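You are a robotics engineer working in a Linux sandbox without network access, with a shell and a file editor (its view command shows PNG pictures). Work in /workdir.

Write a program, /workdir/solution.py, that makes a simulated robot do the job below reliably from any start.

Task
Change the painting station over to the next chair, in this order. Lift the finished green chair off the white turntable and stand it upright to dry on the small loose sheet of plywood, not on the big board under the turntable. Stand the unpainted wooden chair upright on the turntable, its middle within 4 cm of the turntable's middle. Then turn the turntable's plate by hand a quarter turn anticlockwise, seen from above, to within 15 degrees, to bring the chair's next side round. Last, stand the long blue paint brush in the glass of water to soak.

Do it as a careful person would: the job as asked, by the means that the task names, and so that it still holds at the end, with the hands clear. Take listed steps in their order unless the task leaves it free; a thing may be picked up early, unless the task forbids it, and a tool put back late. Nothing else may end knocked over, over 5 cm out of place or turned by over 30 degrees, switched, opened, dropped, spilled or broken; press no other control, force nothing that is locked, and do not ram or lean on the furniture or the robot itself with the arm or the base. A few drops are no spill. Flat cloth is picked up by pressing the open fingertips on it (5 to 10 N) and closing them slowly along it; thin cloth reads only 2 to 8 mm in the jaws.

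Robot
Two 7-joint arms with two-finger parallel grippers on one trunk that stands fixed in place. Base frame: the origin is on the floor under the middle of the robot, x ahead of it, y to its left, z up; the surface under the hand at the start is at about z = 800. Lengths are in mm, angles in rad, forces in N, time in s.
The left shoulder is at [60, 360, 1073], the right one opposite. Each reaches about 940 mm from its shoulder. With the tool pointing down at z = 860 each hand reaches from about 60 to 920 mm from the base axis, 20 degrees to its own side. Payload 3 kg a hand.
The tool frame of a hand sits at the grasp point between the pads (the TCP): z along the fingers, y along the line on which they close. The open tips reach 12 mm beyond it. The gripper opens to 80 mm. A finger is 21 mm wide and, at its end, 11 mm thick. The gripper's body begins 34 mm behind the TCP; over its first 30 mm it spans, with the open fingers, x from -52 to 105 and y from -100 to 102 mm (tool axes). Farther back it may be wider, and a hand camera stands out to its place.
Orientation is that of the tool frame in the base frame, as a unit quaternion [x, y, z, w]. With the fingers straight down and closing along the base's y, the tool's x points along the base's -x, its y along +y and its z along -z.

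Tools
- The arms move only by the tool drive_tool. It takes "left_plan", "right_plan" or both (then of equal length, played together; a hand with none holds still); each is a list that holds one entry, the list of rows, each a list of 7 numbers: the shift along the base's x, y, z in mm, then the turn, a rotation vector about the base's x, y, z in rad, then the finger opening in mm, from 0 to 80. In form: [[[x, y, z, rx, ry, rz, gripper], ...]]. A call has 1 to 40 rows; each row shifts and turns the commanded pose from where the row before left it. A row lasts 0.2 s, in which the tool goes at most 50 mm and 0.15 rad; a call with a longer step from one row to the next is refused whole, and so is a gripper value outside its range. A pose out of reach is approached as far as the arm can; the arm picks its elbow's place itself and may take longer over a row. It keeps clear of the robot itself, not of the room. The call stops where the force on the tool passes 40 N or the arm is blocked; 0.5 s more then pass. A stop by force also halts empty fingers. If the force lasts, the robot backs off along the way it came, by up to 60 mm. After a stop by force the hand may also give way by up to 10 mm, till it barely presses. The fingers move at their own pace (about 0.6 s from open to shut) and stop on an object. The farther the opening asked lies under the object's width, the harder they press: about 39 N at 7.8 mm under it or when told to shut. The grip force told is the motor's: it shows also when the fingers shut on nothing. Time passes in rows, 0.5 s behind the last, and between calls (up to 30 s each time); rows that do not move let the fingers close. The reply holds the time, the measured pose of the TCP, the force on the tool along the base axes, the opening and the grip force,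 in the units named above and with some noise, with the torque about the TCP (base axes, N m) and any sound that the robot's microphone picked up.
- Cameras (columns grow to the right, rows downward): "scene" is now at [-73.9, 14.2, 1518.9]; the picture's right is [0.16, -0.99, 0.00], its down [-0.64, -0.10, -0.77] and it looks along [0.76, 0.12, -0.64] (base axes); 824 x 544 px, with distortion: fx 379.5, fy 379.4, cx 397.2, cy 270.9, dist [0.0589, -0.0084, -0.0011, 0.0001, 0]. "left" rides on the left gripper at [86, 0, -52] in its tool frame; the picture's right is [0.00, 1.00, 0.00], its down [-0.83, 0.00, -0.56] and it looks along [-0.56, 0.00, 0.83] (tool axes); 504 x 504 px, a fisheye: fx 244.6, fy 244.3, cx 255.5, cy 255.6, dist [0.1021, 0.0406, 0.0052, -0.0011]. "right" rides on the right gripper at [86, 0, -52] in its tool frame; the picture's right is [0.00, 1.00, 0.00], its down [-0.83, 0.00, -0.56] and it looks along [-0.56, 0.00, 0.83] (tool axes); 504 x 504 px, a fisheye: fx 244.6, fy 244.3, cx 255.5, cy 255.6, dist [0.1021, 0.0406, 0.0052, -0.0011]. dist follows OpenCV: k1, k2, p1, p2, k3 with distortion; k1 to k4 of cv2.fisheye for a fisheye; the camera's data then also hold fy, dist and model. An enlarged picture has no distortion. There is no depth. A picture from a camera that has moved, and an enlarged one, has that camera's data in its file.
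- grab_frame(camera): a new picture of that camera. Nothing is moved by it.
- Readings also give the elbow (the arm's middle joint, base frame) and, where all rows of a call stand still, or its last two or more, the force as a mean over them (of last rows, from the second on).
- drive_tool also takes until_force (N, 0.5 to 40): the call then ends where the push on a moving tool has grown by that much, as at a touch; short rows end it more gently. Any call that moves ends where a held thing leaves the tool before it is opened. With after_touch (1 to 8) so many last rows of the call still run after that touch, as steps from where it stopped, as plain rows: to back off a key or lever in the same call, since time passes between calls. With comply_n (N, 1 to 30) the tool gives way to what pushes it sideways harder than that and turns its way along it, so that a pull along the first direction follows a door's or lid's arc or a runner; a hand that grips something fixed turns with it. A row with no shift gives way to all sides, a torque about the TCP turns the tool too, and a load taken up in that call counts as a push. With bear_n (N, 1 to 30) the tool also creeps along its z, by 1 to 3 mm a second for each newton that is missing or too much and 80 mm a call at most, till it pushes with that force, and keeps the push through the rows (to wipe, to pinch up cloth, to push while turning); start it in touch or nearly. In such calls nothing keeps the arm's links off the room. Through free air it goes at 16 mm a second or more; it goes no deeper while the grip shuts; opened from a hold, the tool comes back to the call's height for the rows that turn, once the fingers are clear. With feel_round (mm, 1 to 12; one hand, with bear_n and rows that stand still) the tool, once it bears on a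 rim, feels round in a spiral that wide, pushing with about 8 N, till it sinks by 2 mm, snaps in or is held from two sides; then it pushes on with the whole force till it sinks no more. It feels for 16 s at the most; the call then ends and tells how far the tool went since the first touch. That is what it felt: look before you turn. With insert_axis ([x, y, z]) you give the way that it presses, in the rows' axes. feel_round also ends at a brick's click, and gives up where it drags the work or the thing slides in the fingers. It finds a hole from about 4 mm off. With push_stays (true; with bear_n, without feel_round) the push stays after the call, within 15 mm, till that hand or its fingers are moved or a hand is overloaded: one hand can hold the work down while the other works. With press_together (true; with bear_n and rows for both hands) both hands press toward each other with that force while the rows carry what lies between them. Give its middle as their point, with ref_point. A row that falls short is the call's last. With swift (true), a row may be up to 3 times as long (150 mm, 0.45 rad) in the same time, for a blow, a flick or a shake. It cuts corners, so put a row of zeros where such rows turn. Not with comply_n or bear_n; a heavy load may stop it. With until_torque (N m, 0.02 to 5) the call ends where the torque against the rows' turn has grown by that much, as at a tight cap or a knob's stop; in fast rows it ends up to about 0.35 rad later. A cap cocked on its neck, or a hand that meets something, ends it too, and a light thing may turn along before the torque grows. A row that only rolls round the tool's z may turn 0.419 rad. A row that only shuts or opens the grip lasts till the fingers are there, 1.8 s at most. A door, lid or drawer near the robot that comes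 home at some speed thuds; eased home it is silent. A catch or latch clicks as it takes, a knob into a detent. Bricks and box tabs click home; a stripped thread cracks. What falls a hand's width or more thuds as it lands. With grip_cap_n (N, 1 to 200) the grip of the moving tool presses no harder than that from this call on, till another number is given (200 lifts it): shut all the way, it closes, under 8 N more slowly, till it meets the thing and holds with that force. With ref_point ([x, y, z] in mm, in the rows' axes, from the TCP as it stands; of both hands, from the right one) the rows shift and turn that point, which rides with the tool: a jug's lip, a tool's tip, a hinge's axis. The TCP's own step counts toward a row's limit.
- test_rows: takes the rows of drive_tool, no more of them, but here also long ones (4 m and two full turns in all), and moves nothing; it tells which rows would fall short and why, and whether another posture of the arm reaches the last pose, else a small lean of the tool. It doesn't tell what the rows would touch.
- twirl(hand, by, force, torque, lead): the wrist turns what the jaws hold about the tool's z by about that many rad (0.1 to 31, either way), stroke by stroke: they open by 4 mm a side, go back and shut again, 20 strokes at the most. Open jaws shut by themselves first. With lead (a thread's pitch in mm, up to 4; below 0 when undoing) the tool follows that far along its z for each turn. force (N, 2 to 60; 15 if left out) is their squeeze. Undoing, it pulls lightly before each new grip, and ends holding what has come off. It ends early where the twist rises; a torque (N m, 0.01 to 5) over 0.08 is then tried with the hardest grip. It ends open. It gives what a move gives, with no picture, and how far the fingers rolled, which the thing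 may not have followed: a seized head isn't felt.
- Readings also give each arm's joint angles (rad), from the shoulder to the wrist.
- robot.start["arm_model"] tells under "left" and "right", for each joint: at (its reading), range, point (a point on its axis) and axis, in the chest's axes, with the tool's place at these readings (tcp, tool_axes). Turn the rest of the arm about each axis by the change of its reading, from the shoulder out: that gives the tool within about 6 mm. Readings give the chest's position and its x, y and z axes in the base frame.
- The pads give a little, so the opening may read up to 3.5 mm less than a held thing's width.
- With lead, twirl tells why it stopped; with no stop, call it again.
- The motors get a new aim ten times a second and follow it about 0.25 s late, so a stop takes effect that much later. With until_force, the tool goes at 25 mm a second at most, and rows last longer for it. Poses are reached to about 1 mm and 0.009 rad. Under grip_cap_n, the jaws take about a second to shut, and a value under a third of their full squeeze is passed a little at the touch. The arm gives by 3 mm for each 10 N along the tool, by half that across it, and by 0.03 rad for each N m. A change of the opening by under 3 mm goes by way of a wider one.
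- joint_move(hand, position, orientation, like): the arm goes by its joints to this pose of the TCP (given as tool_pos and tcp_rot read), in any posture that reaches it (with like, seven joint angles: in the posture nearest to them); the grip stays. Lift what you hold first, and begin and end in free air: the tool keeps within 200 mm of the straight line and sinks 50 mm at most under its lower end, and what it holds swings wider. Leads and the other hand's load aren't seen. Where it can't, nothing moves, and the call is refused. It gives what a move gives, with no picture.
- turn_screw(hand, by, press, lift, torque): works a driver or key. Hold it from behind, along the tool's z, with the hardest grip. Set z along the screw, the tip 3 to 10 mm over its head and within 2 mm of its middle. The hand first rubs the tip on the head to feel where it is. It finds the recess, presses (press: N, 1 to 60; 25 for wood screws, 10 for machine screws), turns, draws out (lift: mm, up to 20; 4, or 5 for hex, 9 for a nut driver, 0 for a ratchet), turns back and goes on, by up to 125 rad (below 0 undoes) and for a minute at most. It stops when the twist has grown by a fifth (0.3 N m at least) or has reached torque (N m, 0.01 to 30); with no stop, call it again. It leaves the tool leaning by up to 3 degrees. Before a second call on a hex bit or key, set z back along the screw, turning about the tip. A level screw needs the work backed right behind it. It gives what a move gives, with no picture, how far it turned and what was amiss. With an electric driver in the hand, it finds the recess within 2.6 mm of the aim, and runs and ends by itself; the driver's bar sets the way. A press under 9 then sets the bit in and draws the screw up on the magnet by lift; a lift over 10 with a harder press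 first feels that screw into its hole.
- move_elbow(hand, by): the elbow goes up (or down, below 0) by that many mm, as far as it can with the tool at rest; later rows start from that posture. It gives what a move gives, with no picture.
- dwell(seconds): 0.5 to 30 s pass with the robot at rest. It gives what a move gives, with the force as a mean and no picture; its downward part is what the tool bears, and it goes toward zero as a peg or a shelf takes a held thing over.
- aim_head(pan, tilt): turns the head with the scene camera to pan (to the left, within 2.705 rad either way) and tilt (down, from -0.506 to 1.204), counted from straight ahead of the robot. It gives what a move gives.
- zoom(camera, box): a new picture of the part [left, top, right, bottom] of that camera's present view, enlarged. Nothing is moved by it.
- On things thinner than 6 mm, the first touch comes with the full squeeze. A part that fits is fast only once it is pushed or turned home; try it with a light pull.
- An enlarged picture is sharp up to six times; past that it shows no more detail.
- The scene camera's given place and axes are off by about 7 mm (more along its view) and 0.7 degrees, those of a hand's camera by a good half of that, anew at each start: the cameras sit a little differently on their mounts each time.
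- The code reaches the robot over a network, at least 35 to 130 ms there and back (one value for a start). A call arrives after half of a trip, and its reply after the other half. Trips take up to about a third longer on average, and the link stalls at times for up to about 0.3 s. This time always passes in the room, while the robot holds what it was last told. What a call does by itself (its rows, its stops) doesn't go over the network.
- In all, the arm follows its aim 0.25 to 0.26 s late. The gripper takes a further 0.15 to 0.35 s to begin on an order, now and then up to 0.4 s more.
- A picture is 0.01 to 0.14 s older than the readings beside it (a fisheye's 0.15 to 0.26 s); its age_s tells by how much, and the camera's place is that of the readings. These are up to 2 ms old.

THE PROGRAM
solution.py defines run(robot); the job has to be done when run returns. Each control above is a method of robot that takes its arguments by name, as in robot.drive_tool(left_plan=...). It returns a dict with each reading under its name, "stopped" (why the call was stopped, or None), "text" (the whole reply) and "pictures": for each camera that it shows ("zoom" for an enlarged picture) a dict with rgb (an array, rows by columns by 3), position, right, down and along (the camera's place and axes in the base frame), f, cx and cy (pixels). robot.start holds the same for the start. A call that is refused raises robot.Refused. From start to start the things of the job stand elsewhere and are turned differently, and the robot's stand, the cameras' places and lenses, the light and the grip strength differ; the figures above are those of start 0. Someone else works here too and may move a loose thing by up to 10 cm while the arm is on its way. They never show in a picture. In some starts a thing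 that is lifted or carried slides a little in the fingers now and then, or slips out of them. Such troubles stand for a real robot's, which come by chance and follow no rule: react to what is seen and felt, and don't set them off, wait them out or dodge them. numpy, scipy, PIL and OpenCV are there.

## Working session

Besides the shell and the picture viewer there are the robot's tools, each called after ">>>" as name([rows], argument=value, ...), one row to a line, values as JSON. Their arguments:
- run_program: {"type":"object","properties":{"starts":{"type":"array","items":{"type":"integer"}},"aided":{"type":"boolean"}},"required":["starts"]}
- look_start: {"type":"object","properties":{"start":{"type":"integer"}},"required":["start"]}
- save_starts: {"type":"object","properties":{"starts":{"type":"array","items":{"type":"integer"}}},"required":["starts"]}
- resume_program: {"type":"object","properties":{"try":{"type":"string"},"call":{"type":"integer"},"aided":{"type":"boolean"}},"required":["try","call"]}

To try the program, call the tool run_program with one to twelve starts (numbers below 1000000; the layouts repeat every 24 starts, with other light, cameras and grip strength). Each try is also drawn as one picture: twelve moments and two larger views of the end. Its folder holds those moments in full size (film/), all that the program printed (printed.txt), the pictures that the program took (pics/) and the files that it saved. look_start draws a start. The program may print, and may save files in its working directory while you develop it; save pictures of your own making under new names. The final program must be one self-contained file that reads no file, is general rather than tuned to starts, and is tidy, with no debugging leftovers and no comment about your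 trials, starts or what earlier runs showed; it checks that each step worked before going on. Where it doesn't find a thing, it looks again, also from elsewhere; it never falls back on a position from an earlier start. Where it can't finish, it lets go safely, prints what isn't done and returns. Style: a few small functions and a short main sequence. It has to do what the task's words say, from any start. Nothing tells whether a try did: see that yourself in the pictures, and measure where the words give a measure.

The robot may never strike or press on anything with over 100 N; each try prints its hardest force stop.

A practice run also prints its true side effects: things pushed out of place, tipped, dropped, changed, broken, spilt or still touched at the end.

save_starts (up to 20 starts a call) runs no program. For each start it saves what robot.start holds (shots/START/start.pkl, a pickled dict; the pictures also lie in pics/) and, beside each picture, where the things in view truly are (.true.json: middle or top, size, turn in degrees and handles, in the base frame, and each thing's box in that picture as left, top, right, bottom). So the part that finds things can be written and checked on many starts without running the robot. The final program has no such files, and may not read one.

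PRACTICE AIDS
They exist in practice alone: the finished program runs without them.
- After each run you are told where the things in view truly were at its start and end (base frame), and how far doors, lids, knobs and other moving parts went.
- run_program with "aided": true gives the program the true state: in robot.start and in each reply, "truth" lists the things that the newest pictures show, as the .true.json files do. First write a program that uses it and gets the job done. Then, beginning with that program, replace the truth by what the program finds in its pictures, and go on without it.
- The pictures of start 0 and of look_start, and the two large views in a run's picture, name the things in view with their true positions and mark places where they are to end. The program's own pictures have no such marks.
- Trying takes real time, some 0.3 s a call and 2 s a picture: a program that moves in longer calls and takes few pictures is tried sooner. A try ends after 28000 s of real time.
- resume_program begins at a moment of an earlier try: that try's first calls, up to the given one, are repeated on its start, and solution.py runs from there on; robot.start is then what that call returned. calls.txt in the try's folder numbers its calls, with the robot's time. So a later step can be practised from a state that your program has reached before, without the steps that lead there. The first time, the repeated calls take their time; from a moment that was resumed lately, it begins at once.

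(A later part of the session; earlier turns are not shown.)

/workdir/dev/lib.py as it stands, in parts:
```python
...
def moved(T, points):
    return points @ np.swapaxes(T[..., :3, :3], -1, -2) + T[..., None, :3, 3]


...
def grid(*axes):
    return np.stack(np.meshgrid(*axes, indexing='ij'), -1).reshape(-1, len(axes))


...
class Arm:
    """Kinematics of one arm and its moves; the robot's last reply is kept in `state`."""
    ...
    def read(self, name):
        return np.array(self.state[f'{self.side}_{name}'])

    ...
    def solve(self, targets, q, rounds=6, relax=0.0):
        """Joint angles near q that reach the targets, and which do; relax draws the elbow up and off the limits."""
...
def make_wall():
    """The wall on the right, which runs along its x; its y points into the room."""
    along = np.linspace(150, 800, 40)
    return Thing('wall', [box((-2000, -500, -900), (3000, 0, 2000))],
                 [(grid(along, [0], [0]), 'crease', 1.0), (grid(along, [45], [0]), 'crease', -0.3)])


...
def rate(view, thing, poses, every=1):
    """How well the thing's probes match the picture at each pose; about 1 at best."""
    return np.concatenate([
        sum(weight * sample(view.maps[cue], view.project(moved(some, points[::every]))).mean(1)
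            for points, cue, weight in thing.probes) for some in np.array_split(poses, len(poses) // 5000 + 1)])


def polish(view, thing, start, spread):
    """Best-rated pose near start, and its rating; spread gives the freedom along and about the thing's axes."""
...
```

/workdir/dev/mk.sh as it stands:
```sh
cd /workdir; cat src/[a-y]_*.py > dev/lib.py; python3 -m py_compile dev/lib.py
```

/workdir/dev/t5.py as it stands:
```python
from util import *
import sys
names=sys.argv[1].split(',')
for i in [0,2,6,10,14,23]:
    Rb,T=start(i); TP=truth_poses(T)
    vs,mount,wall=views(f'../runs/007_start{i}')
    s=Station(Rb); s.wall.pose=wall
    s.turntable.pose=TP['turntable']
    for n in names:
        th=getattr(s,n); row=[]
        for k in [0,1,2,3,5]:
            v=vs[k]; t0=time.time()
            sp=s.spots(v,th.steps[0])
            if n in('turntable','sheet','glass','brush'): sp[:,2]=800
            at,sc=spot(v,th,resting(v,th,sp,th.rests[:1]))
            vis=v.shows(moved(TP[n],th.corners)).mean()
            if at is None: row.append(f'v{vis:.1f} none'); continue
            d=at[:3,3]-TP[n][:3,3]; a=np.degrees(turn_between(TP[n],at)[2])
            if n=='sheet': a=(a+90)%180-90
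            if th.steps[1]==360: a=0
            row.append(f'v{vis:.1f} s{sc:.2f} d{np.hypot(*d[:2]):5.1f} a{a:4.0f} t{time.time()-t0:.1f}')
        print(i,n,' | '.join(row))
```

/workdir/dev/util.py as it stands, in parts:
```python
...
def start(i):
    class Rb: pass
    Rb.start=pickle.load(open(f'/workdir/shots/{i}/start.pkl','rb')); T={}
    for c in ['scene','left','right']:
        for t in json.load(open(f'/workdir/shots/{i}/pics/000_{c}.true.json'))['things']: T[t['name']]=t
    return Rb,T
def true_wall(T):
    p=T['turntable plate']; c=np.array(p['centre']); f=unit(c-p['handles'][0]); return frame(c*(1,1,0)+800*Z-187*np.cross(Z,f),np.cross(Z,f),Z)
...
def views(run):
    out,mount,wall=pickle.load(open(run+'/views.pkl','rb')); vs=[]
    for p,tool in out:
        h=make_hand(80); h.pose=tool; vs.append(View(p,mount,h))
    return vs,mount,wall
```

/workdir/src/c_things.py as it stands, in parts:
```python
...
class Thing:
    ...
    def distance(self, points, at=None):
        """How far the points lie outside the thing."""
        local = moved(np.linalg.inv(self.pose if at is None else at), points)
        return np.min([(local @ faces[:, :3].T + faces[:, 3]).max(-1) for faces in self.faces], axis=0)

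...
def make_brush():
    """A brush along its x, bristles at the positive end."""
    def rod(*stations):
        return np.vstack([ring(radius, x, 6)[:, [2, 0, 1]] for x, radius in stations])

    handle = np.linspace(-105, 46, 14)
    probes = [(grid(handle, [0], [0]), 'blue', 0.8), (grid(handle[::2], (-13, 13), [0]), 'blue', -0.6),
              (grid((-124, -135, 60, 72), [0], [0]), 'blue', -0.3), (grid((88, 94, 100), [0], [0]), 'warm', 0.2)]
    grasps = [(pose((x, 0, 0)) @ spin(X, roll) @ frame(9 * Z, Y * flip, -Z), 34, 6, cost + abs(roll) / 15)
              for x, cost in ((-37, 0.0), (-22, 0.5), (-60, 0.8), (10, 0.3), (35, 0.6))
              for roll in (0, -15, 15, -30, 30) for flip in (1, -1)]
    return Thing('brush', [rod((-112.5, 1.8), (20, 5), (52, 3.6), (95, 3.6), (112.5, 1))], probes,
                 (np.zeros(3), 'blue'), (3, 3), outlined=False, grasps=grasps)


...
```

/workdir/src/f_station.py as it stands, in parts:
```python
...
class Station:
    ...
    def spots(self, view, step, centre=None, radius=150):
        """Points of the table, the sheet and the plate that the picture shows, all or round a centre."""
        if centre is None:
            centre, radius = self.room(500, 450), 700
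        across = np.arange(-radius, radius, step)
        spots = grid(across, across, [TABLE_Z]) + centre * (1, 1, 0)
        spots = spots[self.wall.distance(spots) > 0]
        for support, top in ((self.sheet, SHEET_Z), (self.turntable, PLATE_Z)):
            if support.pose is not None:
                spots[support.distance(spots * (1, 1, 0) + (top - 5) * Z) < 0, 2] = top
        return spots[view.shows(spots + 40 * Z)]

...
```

```bash
cd /workdir; python3 - <<'EOF'
p='src/f_station.py'; s=open(p).read()
s=s.replace("spots = spots[self.wall.distance(spots) > 0]","spots = spots[(self.wall.distance(spots) > 0) & (np.linalg.norm((spots - self.arm.shoulder)[:, :2], axis=1) < 1020)]")
open(p,'w').write(s)
p='src/c_things.py'; s=open(p).read()
s=s.replace("""(grid((-124, -135, 60, 72), [0], [0]), 'blue', -0.3), (grid((88, 94, 100), [0], [0]), 'warm', 0.2)]""",
"""(grid((-124, -135, 60, 72), [0], [0]), 'blue', -0.3), (grid((88, 94, 100), [0], [0]), 'warm', 0.25),
              (grid((88, 100), (-13, 13), [0]), 'warm', -0.2)]""")
open(p,'w').write(s)
p='dev/t5.py'; s=open(p).read()
s=s.replace("if n in('turntable','sheet','glass','brush'): sp[:,2]=800","if n=='turntable': sp[:,2]=800\n            if n=='brush': sp[:,2]+=4.5")
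s=s.replace("s{sc:.2f} d","s{sc:.2f} r{rate(v,th,at[None])[0]:.2f} d").replace(" t{time.time()-t0:.1f}","")
open(p,'w').write(s)
EOF
sh dev/mk.sh; cd dev; (python3 t5.py turntable; python3 t5.py wooden) > /tmp/a.txt & (python3 t5.py brush) > /tmp/b.txt; wait; cat /tmp/a.txt /tmp/b.txt
```

```text
0 turntable v0.2 s0.64 r0.77 d776.6 a   0 | v1.0 s0.79 r1.03 d  4.1 a   0 | v0.4 s0.53 r0.82 d644.2 a   0 | v0.8 s0.81 r0.85 d  3.4 a   0 | v0.4 s0.47 r0.78 d454.8 a   0
2 turntable v0.4 s0.49 r0.79 d420.1 a   0 | v1.0 s0.84 r0.99 d  2.2 a   0 | v0.0 s0.56 r0.75 d781.5 a   0 | v1.0 s0.83 r0.84 d  3.4 a   0 | v0.0 s0.60 r0.76 d996.4 a   0
6 turntable v0.3 s0.52 r0.69 d771.8 a   0 | v1.0 s0.74 r1.09 d  3.7 a   0 | v0.4 s0.51 r0.79 d638.6 a   0 | v1.0 s0.81 r0.88 d  3.5 a   0 | v0.6 s0.81 r0.85 d  3.4 a   0
10 turntable v0.8 s0.80 r0.87 d  4.5 a   0 | v1.0 s0.90 r1.03 d  2.9 a   0 | v0.0 s0.55 r0.72 d1085.9 a   0 | v1.0 s0.81 r0.82 d  1.9 a   0 | v0.0 s0.48 r0.83 d401.2 a   0
14 turntable v0.4 s0.47 r0.79 d523.8 a   0 | v1.0 s0.82 r0.89 d  3.2 a   0 | v0.6 s0.68 r0.73 d  4.5 a   0 | v1.0 s0.78 r0.80 d  4.1 a   0 | v0.5 s0.47 r0.81 d442.6 a   0
23 turntable v0.4 s0.46 r0.77 d569.3 a   0 | v1.0 s0.76 r1.03 d  8.4 a   0 | v0.0 s0.54 r0.76 d1079.9 a   0 | v1.0 s0.77 r0.86 d  3.4 a   0 | v0.0 s0.56 r0.75 d965.9 a   0
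0 wooden v0.6 s0.72 r0.81 d  6.4 a  -1 | v1.0 s0.82 r0.83 d  4.2 a  -1 | v1.0 s0.83 r0.78 d 10.9 a  -1 | v1.0 s0.91 r0.94 d  3.7 a  -1 | v1.0 s0.88 r0.84 d  2.7 a  -1
2 wooden v1.0 s0.86 r0.83 d  2.2 a  -1 | v1.0 s0.84 r0.80 d  2.6 a  -1 | v0.0 s0.47 r0.46 d649.6 a -48 | v1.0 s0.75 r0.76 d  3.4 a   1 | v0.4 s0.57 r0.59 d 21.0 a-180
6 wooden v0.3 s0.69 r0.72 d 10.1 a -80 | v1.0 s0.89 r0.94 d  5.2 a  -1 | v1.0 s0.91 r0.91 d 17.7 a  -1 | v1.0 s0.79 r0.83 d  2.0 a  -1 | v0.6 s0.89 r0.91 d  4.6 a  -0
10 wooden v1.0 s0.82 r0.84 d  1.7 a  -1 | v1.0 s0.83 r0.86 d  1.6 a  -1 | v0.0 s0.47 r0.59 d1006.8 a 145 | v1.0 s0.84 r0.81 d  3.0 a  -1 | v0.6 s0.79 r0.62 d  1.3 a   0
14 wooden v0.9 s0.75 r0.75 d  2.9 a   1 | v1.0 s0.79 r0.79 d  1.6 a   0 | v1.0 s0.89 r0.81 d  5.9 a   1 | v1.0 s0.86 r0.81 d  2.5 a   1 | v0.7 s0.81 r0.65 d  5.1 a   1
23 wooden v1.0 s0.87 r0.92 d  0.4 a  -1 | v1.0 s0.86 r0.91 d  2.6 a  -1 | v0.0 s0.47 r0.54 d1031.5 a  29 | v1.0 s0.82 r0.97 d  1.3 a  -1 | v0.2 s0.40 r0.63 d545.5 a  44
0 brush v1.0 s0.95 r0.95 d  4.1 a   0 | v0.0 s0.14 r0.14 d584.4 a  55 | v1.0 s0.90 r0.90 d  2.7 a  -0 | v0.2 s0.42 r0.42 d109.6 a-179 | v1.0 s1.00 r1.00 d  0.9 a  -0
2 brush v1.0 s0.98 r0.98 d  5.5 a  -0 | v0.0 s0.23 r0.23 d770.2 a  70 | v0.0 s0.42 r0.42 d749.7 a -15 | v1.0 s0.68 r0.68 d  4.2 a   0 | v1.0 s0.97 r0.97 d  3.4 a   1
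6 brush v1.0 s0.73 r0.73 d  7.6 a  -1 | v0.0 s0.22 r0.22 d693.0 a-151 | v1.0 s0.80 r0.80 d  8.4 a   1 | v0.0 none | v1.0 s0.91 r0.91 d  0.7 a   1
10 brush v1.0 s0.96 r0.96 d  4.1 a  -1 | v0.0 s0.46 r0.46 d835.8 a  82 | v0.0 s0.43 r0.43 d672.4 a-177 | v1.0 s0.86 r0.86 d  9.1 a   0 | v1.0 s0.95 r0.95 d  8.1 a   0
14 brush v1.0 s0.77 r0.77 d  3.8 a   1 | v0.4 s0.43 r0.43 d580.7 a-125 | v1.0 s0.94 r0.94 d  4.3 a  -0 | v0.0 none | v1.0 s1.03 r1.03 d  1.6 a   1
23 brush v1.0 s0.88 r0.88 d  2.1 a   0 | v0.2 s0.24 r0.24 d758.1 a -39 | v0.0 s0.43 r0.43 d748.8 a 146 | v1.0 s0.68 r0.68 d  8.3 a  -0 | v1.0 s1.02 r1.02 d  1.5 a  -0
```

```bash
cd /workdir; cat dev/exp1.py | cut -c1-220; cut -c1-260 runs/006_start0/printed.txt | head -50; python3 -c "
import sys; sys.path.insert(0,'dev')
from util import *
a=Arm(start(0)[0],'right'); print(a.low,a.high)"
```

```text
np.set_printoptions(suppress=True,precision=2,linewidth=200)
LOG=open('log.txt','w')
def log(*a): print(*a,file=LOG,flush=True)
def aim(p,az,tilt,roll): return pose(p)@spin(Z,az)@spin(Y,180-tilt)@spin(Z,roll)
def truth(arm,name):
    r=arm.robot.grab_frame(camera='scene'); T={t['name']:t for t in r['truth']}
    if name not in T: T={t['name']:t for t in arm.robot.grab_frame(camera='right')['truth']}
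    log({k:v for k,v in T.get(name,{}).items() if k in('name','centre','yaw','tilt','now','foot_top_z')}); return T.get(name)
def st(arm,tag):
    s=arm.state; log(tag,'t',s['t'],arm.read('tool_pos'),'F',arm.read('ft_force'),'w',arm.read('width'),arm.read('grip_force'),'q',arm.joints,'el',arm.read('elbow'),s['stopped'],[k for k in s if not k.startswith(('left_'
def goto(arm,T):
    q,s=arm.postures(T[None]); log('ik',q[0],s); arm.swing(q[0]); st(arm,'swing')
def go(arm,T,tag,**k):
    tr=arm.follow(arm.joints,line(arm.tool,T)); log('   pred',None if tr is None else tr[-1]); arm.go(T,**k); st(arm,tag)
def run(robot):
    L,R=Arm(robot,'left'),Arm(robot,'right'); T={t['name']:t for t in robot.start['truth']}
    goto(L,aim((200,620,1200),0,0,0)); R.state=L.state
    u,n=unit(np.array([0,-.15,1])),unit(np.array([0,1,.15]))
    g=T['finished model chair']; G=pose(np.array(g['centre'])-85*Z)@spin(Z,g['yaw'])
    a=np.radians(60); gr=frame((29.5,-37.3,155),-n,-(np.cos(a)*u+np.sin(a)*X))
    if (G@gr)[2,0]<0: gr=gr@spin(Z,180)
    go(R,pose((50,120,80))@R.tool,'out')
    goto(R,pose((-80,60,100))@G@gr@pose(-70*Z)); R.grip(45); go(R,G@gr@pose(-70*Z),'pre'); robot.grab_frame(camera='right')
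    go(R,G@gr,'in',step=10); R.grip(0); st(R,'shut'); robot.grab_frame(camera='right'); truth(R,'turntable plate')
    go(R,pose(40*Z)@R.tool,'lift',step=10); robot.grab_frame(camera='right'); truth(R,'finished model chair')
    P=pose(np.array(T['plywood sheet']['centre'])+5*Z)@spin(Z,g['yaw']+75)
    go(R,pose(110*Z)@P@gr,'carry'); go(R,pose(10*Z)@P@gr,'low'); go(R,pose(-8*Z)@P@gr,'touch',step=2,until_force=3)
    log(R.state['text']); R.grip(45); st(R,'open'); go(R,R.tool@pose(-70*Z),'back'); truth(R,'finished model chair'); go(R,pose(150*Z)@R.tool,'up')
    w=T['small wooden chair']; W=pose(np.array(w['centre'])-85*Z)@spin(Z,w['yaw'])
    a=np.radians(45); gr=frame((0,-37,152),X,-(np.cos(a)*u+np.sin(a)*n))
    if (W@gr)[2,0]<0: gr=gr@spin(Z,180)
    R.grip(80); goto(R,pose((0,60,100))@W@gr@pose(-70*Z)); go(R,W@gr@pose(-70*Z),'pre'); robot.grab_frame(camera='right')
    go(R,W@gr,'in',step=10); R.grip(0); st(R,'shut'); robot.grab_frame(camera='right'); go(R,pose(110*Z)@R.tool,'lift',step=10)
    C=np.array(T['turntable']['top']); P=pose(C-(35,0,0))@spin(Z,90)
    go(R,pose(30*Z)@P@gr,'carry'); go(R,pose(-8*Z)@P@gr,'touch',step=2,until_force=3); R.grip(80); go(R,R.tool@pose(-90*Z),'back'); truth(R,'small wooden chair'); truth(R,'turntable plate')
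    R.grip(0); st(R,'shut empty')
    at=lambda a,z:aim(C+(122*np.cos(np.radians(a)),122*np.sin(np.radians(a)),z),-10,50,180)
    go(R,pose((-100,0,0))@R.tool,'o'); go(R,at(135,40),'over'); go(R,at(135,5),'touch',step=2,until_force=3); log(R.state['text'])
    z=R.tool[2,3]-880
    for a0 in (135,165,195):
        R.drive(np.array([at(a,z-.7) for a in np.arange(a0+3,a0+31,3)])); st(R,'arc'); truth(R,'turntable plate')
    go(R,pose(30*Z)@R.tool,'off'); truth(R,'turntable plate'); truth(R,'small wooden chair'); go(R,pose((-150,50,200))@R.tool,'off')
    b=T['blue art brush']; B=pose(b['centre'])@spin(Z,b['yaw']); gr=frame((-37,0,9),Y,-Z)
    R.grip(35); goto(R,pose(250*Z)@B@gr); go(R,pose(60*Z)@B@gr,'pre'); robot.grab_frame(camera='right'); go(R,pose(8*Z)@B@gr,'in'); go(R,pose(-8*Z)@B@gr,'touch',step=2,until_force=3)
    go(R,pose(1*Z)@R.tool,'ease'); hold=np.linalg.inv(B)@R.tool; R.grip(0); st(R,'shut'); go(R,pose(250*Z)@R.tool,'lift'); robot.grab_frame(camera='right'); truth(R,'blue art brush')
    gl=np.array(T['rinsing glass']['centre'])-46*Z
    P=pose(gl)@spin(Z,180)@pose((22,0,16))@spin(Y,62)@pose((-112,0,0))
    go(R,P@pose((-125,0,0))@hold,'over'); robot.grab_frame(camera='right'); go(R,P@pose((-15,0,0))@hold,'in',step=10); go(R,P@pose((12,0,0))@hold,'touch',step=1.5,until_force=1.5); truth(R,'blue art brush')
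    R.grip(30); go(R,R.tool@pose(-70*Z),'back'); robot.grab_frame(camera='right'); truth(R,'blue art brush')
[-2.8  -1.67 -2.8   0.52 -2.8  -0.52 -3.59] [2.8  1.67 2.8  2.98 2.8  3.06 2.02]
```

```bash
cd /workdir; cut -c1-330 runs/004_start0/log.txt | grep -v "^   pred" | head -50
```

```text
ik [-0.58 -0.9  -0.32  2.46 -0.25  1.56 -0.78] [0.02]
swing t 5.3 [ 200.2  620.3 1199.4] F [ 0.4  0.2 -0.1] w 79.9 0.1 q [-0.57 -0.9  -0.33  2.46 -0.25  1.56 -0.78] el [-123.2  277.3 1331.8] None []
out t 7.6 [ 523.8 -292.9 1182.9] F [-0.2 -1.  -0.6] w 80.0 0.0 q [-0.03 -0.29  0.15  2.1   0.04  1.34  0.11] el [  45.4 -345.3 1399.6] None ["right joints allow a turn about the tool's z of"]
ik [ 0.52  0.79 -0.12  0.9  -0.98  1.32 -1.75] [0.08]
swing t 12.8 [ 842.  -150.8 1170. ] F [-1.1  0.8  0.8] w 80.0 0.1 q [ 0.53  0.79 -0.13  0.9  -0.97  1.32 -1.75] el [ 308.9 -226.7 1234.5] None []
pre t 17.4 [ 905.3 -199.4 1087.8] F [-0.3 -0.5 -0.6] w 44.8 0.0 q [ 0.41  1.18 -0.16  0.44 -0.89  1.28 -1.86] el [ 364.9 -244.5 1117.5] None ['right hand out of reach, approached as far as the arm can', "right joints allow a turn about the tool's z of"]
in t 19.1 [ 909.6 -206.3 1080.5] F [-0.4  0.5  0.3] w 44.8 0.1 q [ 0.41  1.18 -0.21  0.46 -0.85  1.25 -1.86] el [ 363.8 -248.8 1116.8] None ['right hand out of reach, approached as far as the arm can', "right joints allow a turn about the tool's z of"]
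shut t 21.3 [ 909.5 -206.2 1080.7] F [-0.1 -0.3 -0.6] w 0.0 30.3 q [ 0.41  1.18 -0.21  0.46 -0.85  1.25 -1.86] el [ 363.8 -248.8 1116.8] None ["right joints allow a turn about the tool's z of"]
{'name': 'turntable plate', 'centre': [974.0, -341.0, 872.0], 'now': 0.0}
lift t 23.0 [ 906.6 -207.6 1103.5] F [ 0.2 -0.1 -0.2] w 0.0 29.9 q [ 0.41  1.16 -0.24  0.45 -0.81  1.26 -1.9 ] el [ 360.4 -248.  1125.6] None ['right hand out of reach, approached as far as the arm can', "right joints allow a turn about the tool's z of"]
{'name': 'finished model chair', 'centre': [951.0, -306.0, 965.0], 'yaw': 132.0, 'tilt': 0, 'foot_top_z': [880.0, 1049.0]}
carry t 31.5 [ 396.1  324.7 1073.9] F [-0.8 -1.1 -0.7] w 0.0 30.4 q [ 1.11  0.45  0.11  1.67 -1.44  0.73 -1.49] el [ 146.8 -167.8 1322.3] None ["right joints allow a turn about the tool's z of"]
low t 33.0 [ 396.5  326.6 1001.8] F [1.3 0.2 0. ] w 0.0 30.2 q [ 1.13  0.55  0.08  1.67 -1.56  0.71 -1.33] el [ 154.6 -144.8 1296.8] None ['right hand out of reach, approached as far as the arm can', "right joints allow a turn about the tool's z of"]
touch t 38.2 [ 396.6  326.4 1001.7] F [-0.1  0.2 -0.5] w 0.0 30.6 q [ 1.13  0.55  0.08  1.67 -1.55  0.71 -1.33] el [ 154.6 -144.8 1296.8] None ["right joints allow a turn about the tool's z of"]
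t: 38.2
left_tool_pos: [200.2, 620.1, 1199.6]
left_tcp_rot: [-0.001, 1.0, 0.0, 0.0]
left_ft_force: [0.3, -0.1, -0.5]
left_ft_torque: [0.0, -0.02, -0.01]
left_width: 79.9
left_grip_force: 0.1
left_joint angles: [-0.572, -0.904, -0.326, 2.456, -0.255, 1.562, -0.775]
left_elbow: [-123.2, 277.3, 1331.8]
right_tool_pos: [396.6, 326.4, 1001.7]
right_tcp_rot: [0.83, 0.238, 0.501, -0.054]
right_ft_force: [-0.1, 0.2, -0.5]
right_ft_torque: [-0.03, -0.04, 0.03]
right_width: 0.0
right_grip_force: 30.6
right_joint angles: [1.129, 0.55, 0.084, 1.669, -1.555, 0.71, -1.328]
right_elbow: [154.6, -144.8, 1296.8]
right joints allow a turn about the tool's z of: [3.316, 0.0]
chest position: [-0.0, -0.1, 1073.0]
chest axes: [[1.0, 0.0, 0.0], [0.0, 1.0, 0.0], [0.0, 0.0, 1.0]]
head pan, tilt: [0.155, 0.7]
open t 40.6 [ 396.6  326.4 1001.7] F [-0.1 -0.1 -0.5] w 44.6 0.1 q [ 1.13  0.55  0.08  1.67 -1.55  0.71 -1.33] el [ 154.6 -144.8 1296.8] None ["right joints allow a turn about the tool's z of"]
back t 41.5 [ 396.6  326.4 1001.7] F [ 0.5 -0.3  0.7] w 44.6 0.0 q [ 1.13  0.55  0.08  1.67 -1.55  0.71 -1.33] el [ 154.6 -144.8 1296.8] None ['right hand out of reach, approached as far as the arm can', "right joints allow a turn about the tool's z of"]
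{'name': 'finished model chair', 'centre': [951.0, -306.0, 965.0], 'yaw': 132.0, 'tilt': 0, 'foot_top_z': [880.0, 1049.0]}
up t 43.9 [ 395.7  325.9 1151.7] F [ 0.6  0.2 -0.2] w 44.6 0.1 q [ 1.08  0.37  0.15  1.62 -1.3   0.77 -1.67] el [ 137.1 -186.8 1339.4] None ["right joints allow a turn about the tool's z of"]
ik [ 0.16  0.07  0.01  2.03 -0.73  0.74 -1.8 ] [0.04]
swing t 50.3 [ 691.9 -305.  1107.8] F [0.7 0.3 0.3] w 79.4 0.0 q [ 0.3   0.07 -0.14  2.03 -0.71  0.74 -1.81] el [ 159.9 -338.7 1386. ] None []
pre t 52.9 [ 693.7 -364.3 1008.6] F [-0.4 -0.4  0.4] w 79.4 0.0 q [ 0.23  0.19 -0.21  2.13 -0.87  0.48 -1.7 ] el [ 198.  -345.  1368.4] None ["right joints allow a turn about the tool's z of"]
in t 55.1 [ 723.6 -392.3  952.4] F [ 0.  -0.3 -0.8] w 79.4 0.2 q [ 0.19  0.37 -0.25  2.04 -0.93  0.38 -1.65] el [ 246.2 -340.2 1339. ] None ["right joints allow a turn about the tool's z of"]
shut t 57.3 [ 723.6 -392.1  952.4] F [ 1.1 -0.3 -0.2] w 67.0 38.9 q [ 0.19  0.37 -0.25  2.04 -0.93  0.38 -1.64] el [ 246.2 -340.2 1339. ] None ["right joints allow a turn about the tool's z of"]
lift t 59.8 [ 723.7 -391.9 1019.8] F [-0.5  0.   0.6] w 0.0 28.7 q [ 0.16  0.25 -0.19  2.03 -0.81  0.49 -1.8 ] el [ 216.2 -349.2 1357.6] stopped in row 9 (right hand): the held thing left the tool; the commanded pose is now the measured one ["right joints allow a turn about the tool's z of"]
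carry t 63.5 [ 965.1 -343.8 1059.4] F [0.4 0.5 0.4] w 0.0 29.2 q [-0.06  1.16  0.28  0.52 -0.33  0.85 -3.01] el [ 381.8 -357.8 1126.2] None ['right hand out of reach, approached as far as the arm can', "right joints allow a turn about the tool's z of"]
touch t 66.0 [ 967.6 -343.2 1044.7] F [-0.1  0.6 -0.4] w 0.0 29.1 q [-0.01  1.18  0.12  0.49 -0.16  0.83 -3.06] el [ 384.8 -357.3 1115.5] None ['right hand out of reach, approached as far as the arm can', "right joints allow a turn about the tool's z of"]
back t 70.0 [ 914.8 -342.5 1116.3] F [-0.2 -0.1 -0.9] w 80.1 0.0 q [-0.07  0.72  0.14  1.14 -0.18  0.66 -3.01] el [ 330.  -368.  1255.7] None ["right joints allow a turn about the tool's z of"]
{'name': 'small wooden chair', 'centre': [722.0, -388.0, 885.0], 'yaw': 54.0, 'tilt': 0, 'foot_top_z': [800.0, 969.0]}
{'name': 'turntable plate', 'centre': [974.0, -341.0, 872.0], 'now': 0.0}
```

```bash
cd /workdir/dev; cat > t8.py <<'EOF'
from util import *
for i in [0,2,6,10,14,23]:
    Rb,T=start(i); vs,mount,wall=views(f'../runs/007_start{i}'); W=true_wall(T); w=make_wall()
    def err(P):
        L=moved(np.linalg.inv(W),moved(P,np.array([[250.,0,0],[800,0,0]]))); return '%5.1f %5.1f'%tuple(L[:,1])
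    row=[err(wall)]
    for k in (0,1,3,5):
        P,sc=polish(vs[k],w,wall,np.array([0,6,0,0,0,.012])); row.append(err(P)+' s%.2f'%sc)
    print(i,' | '.join(row), 'T',np.linalg.solve(wall,np.r_[T['turntable']['top'],1])[:2])
EOF
python3 t8.py
```

```text
0   0.9   0.7 |   0.5  -1.0 s0.42 |   0.2  -0.1 s0.40 |   1.7   1.7 s0.46 |  -1.8   1.3 s0.38 T [913.93 186.37]
2   5.0   5.6 |   6.9   7.4 s0.54 |   4.4   5.9 s0.39 |   6.5   5.6 s0.57 |   7.4   9.0 s0.04 T [864.29 181.32]
6   0.2   1.8 |   0.3  -0.7 s0.42 |   0.0  -2.3 s0.35 |   1.0   6.1 s0.45 |   0.9  -4.4 s0.41 T [864.55 185.02]
10   0.4   2.1 |   0.8   2.2 s0.55 |   3.1   2.7 s0.35 |   6.2   3.7 s0.50 |   3.6   1.4 s0.33 T [826.05 184.77]
14   4.6   8.7 |   5.2   6.8 s0.49 |   1.3   5.5 s0.39 |   7.5   8.4 s0.55 |   8.5   6.7 s0.54 T [815.47 178.17]
23   2.2   6.5 |   1.9   4.6 s0.44 |  -0.4   2.9 s0.29 |   5.1   5.0 s0.49 |   0.5   3.3 s0.04 T [865.36 179.95]
```

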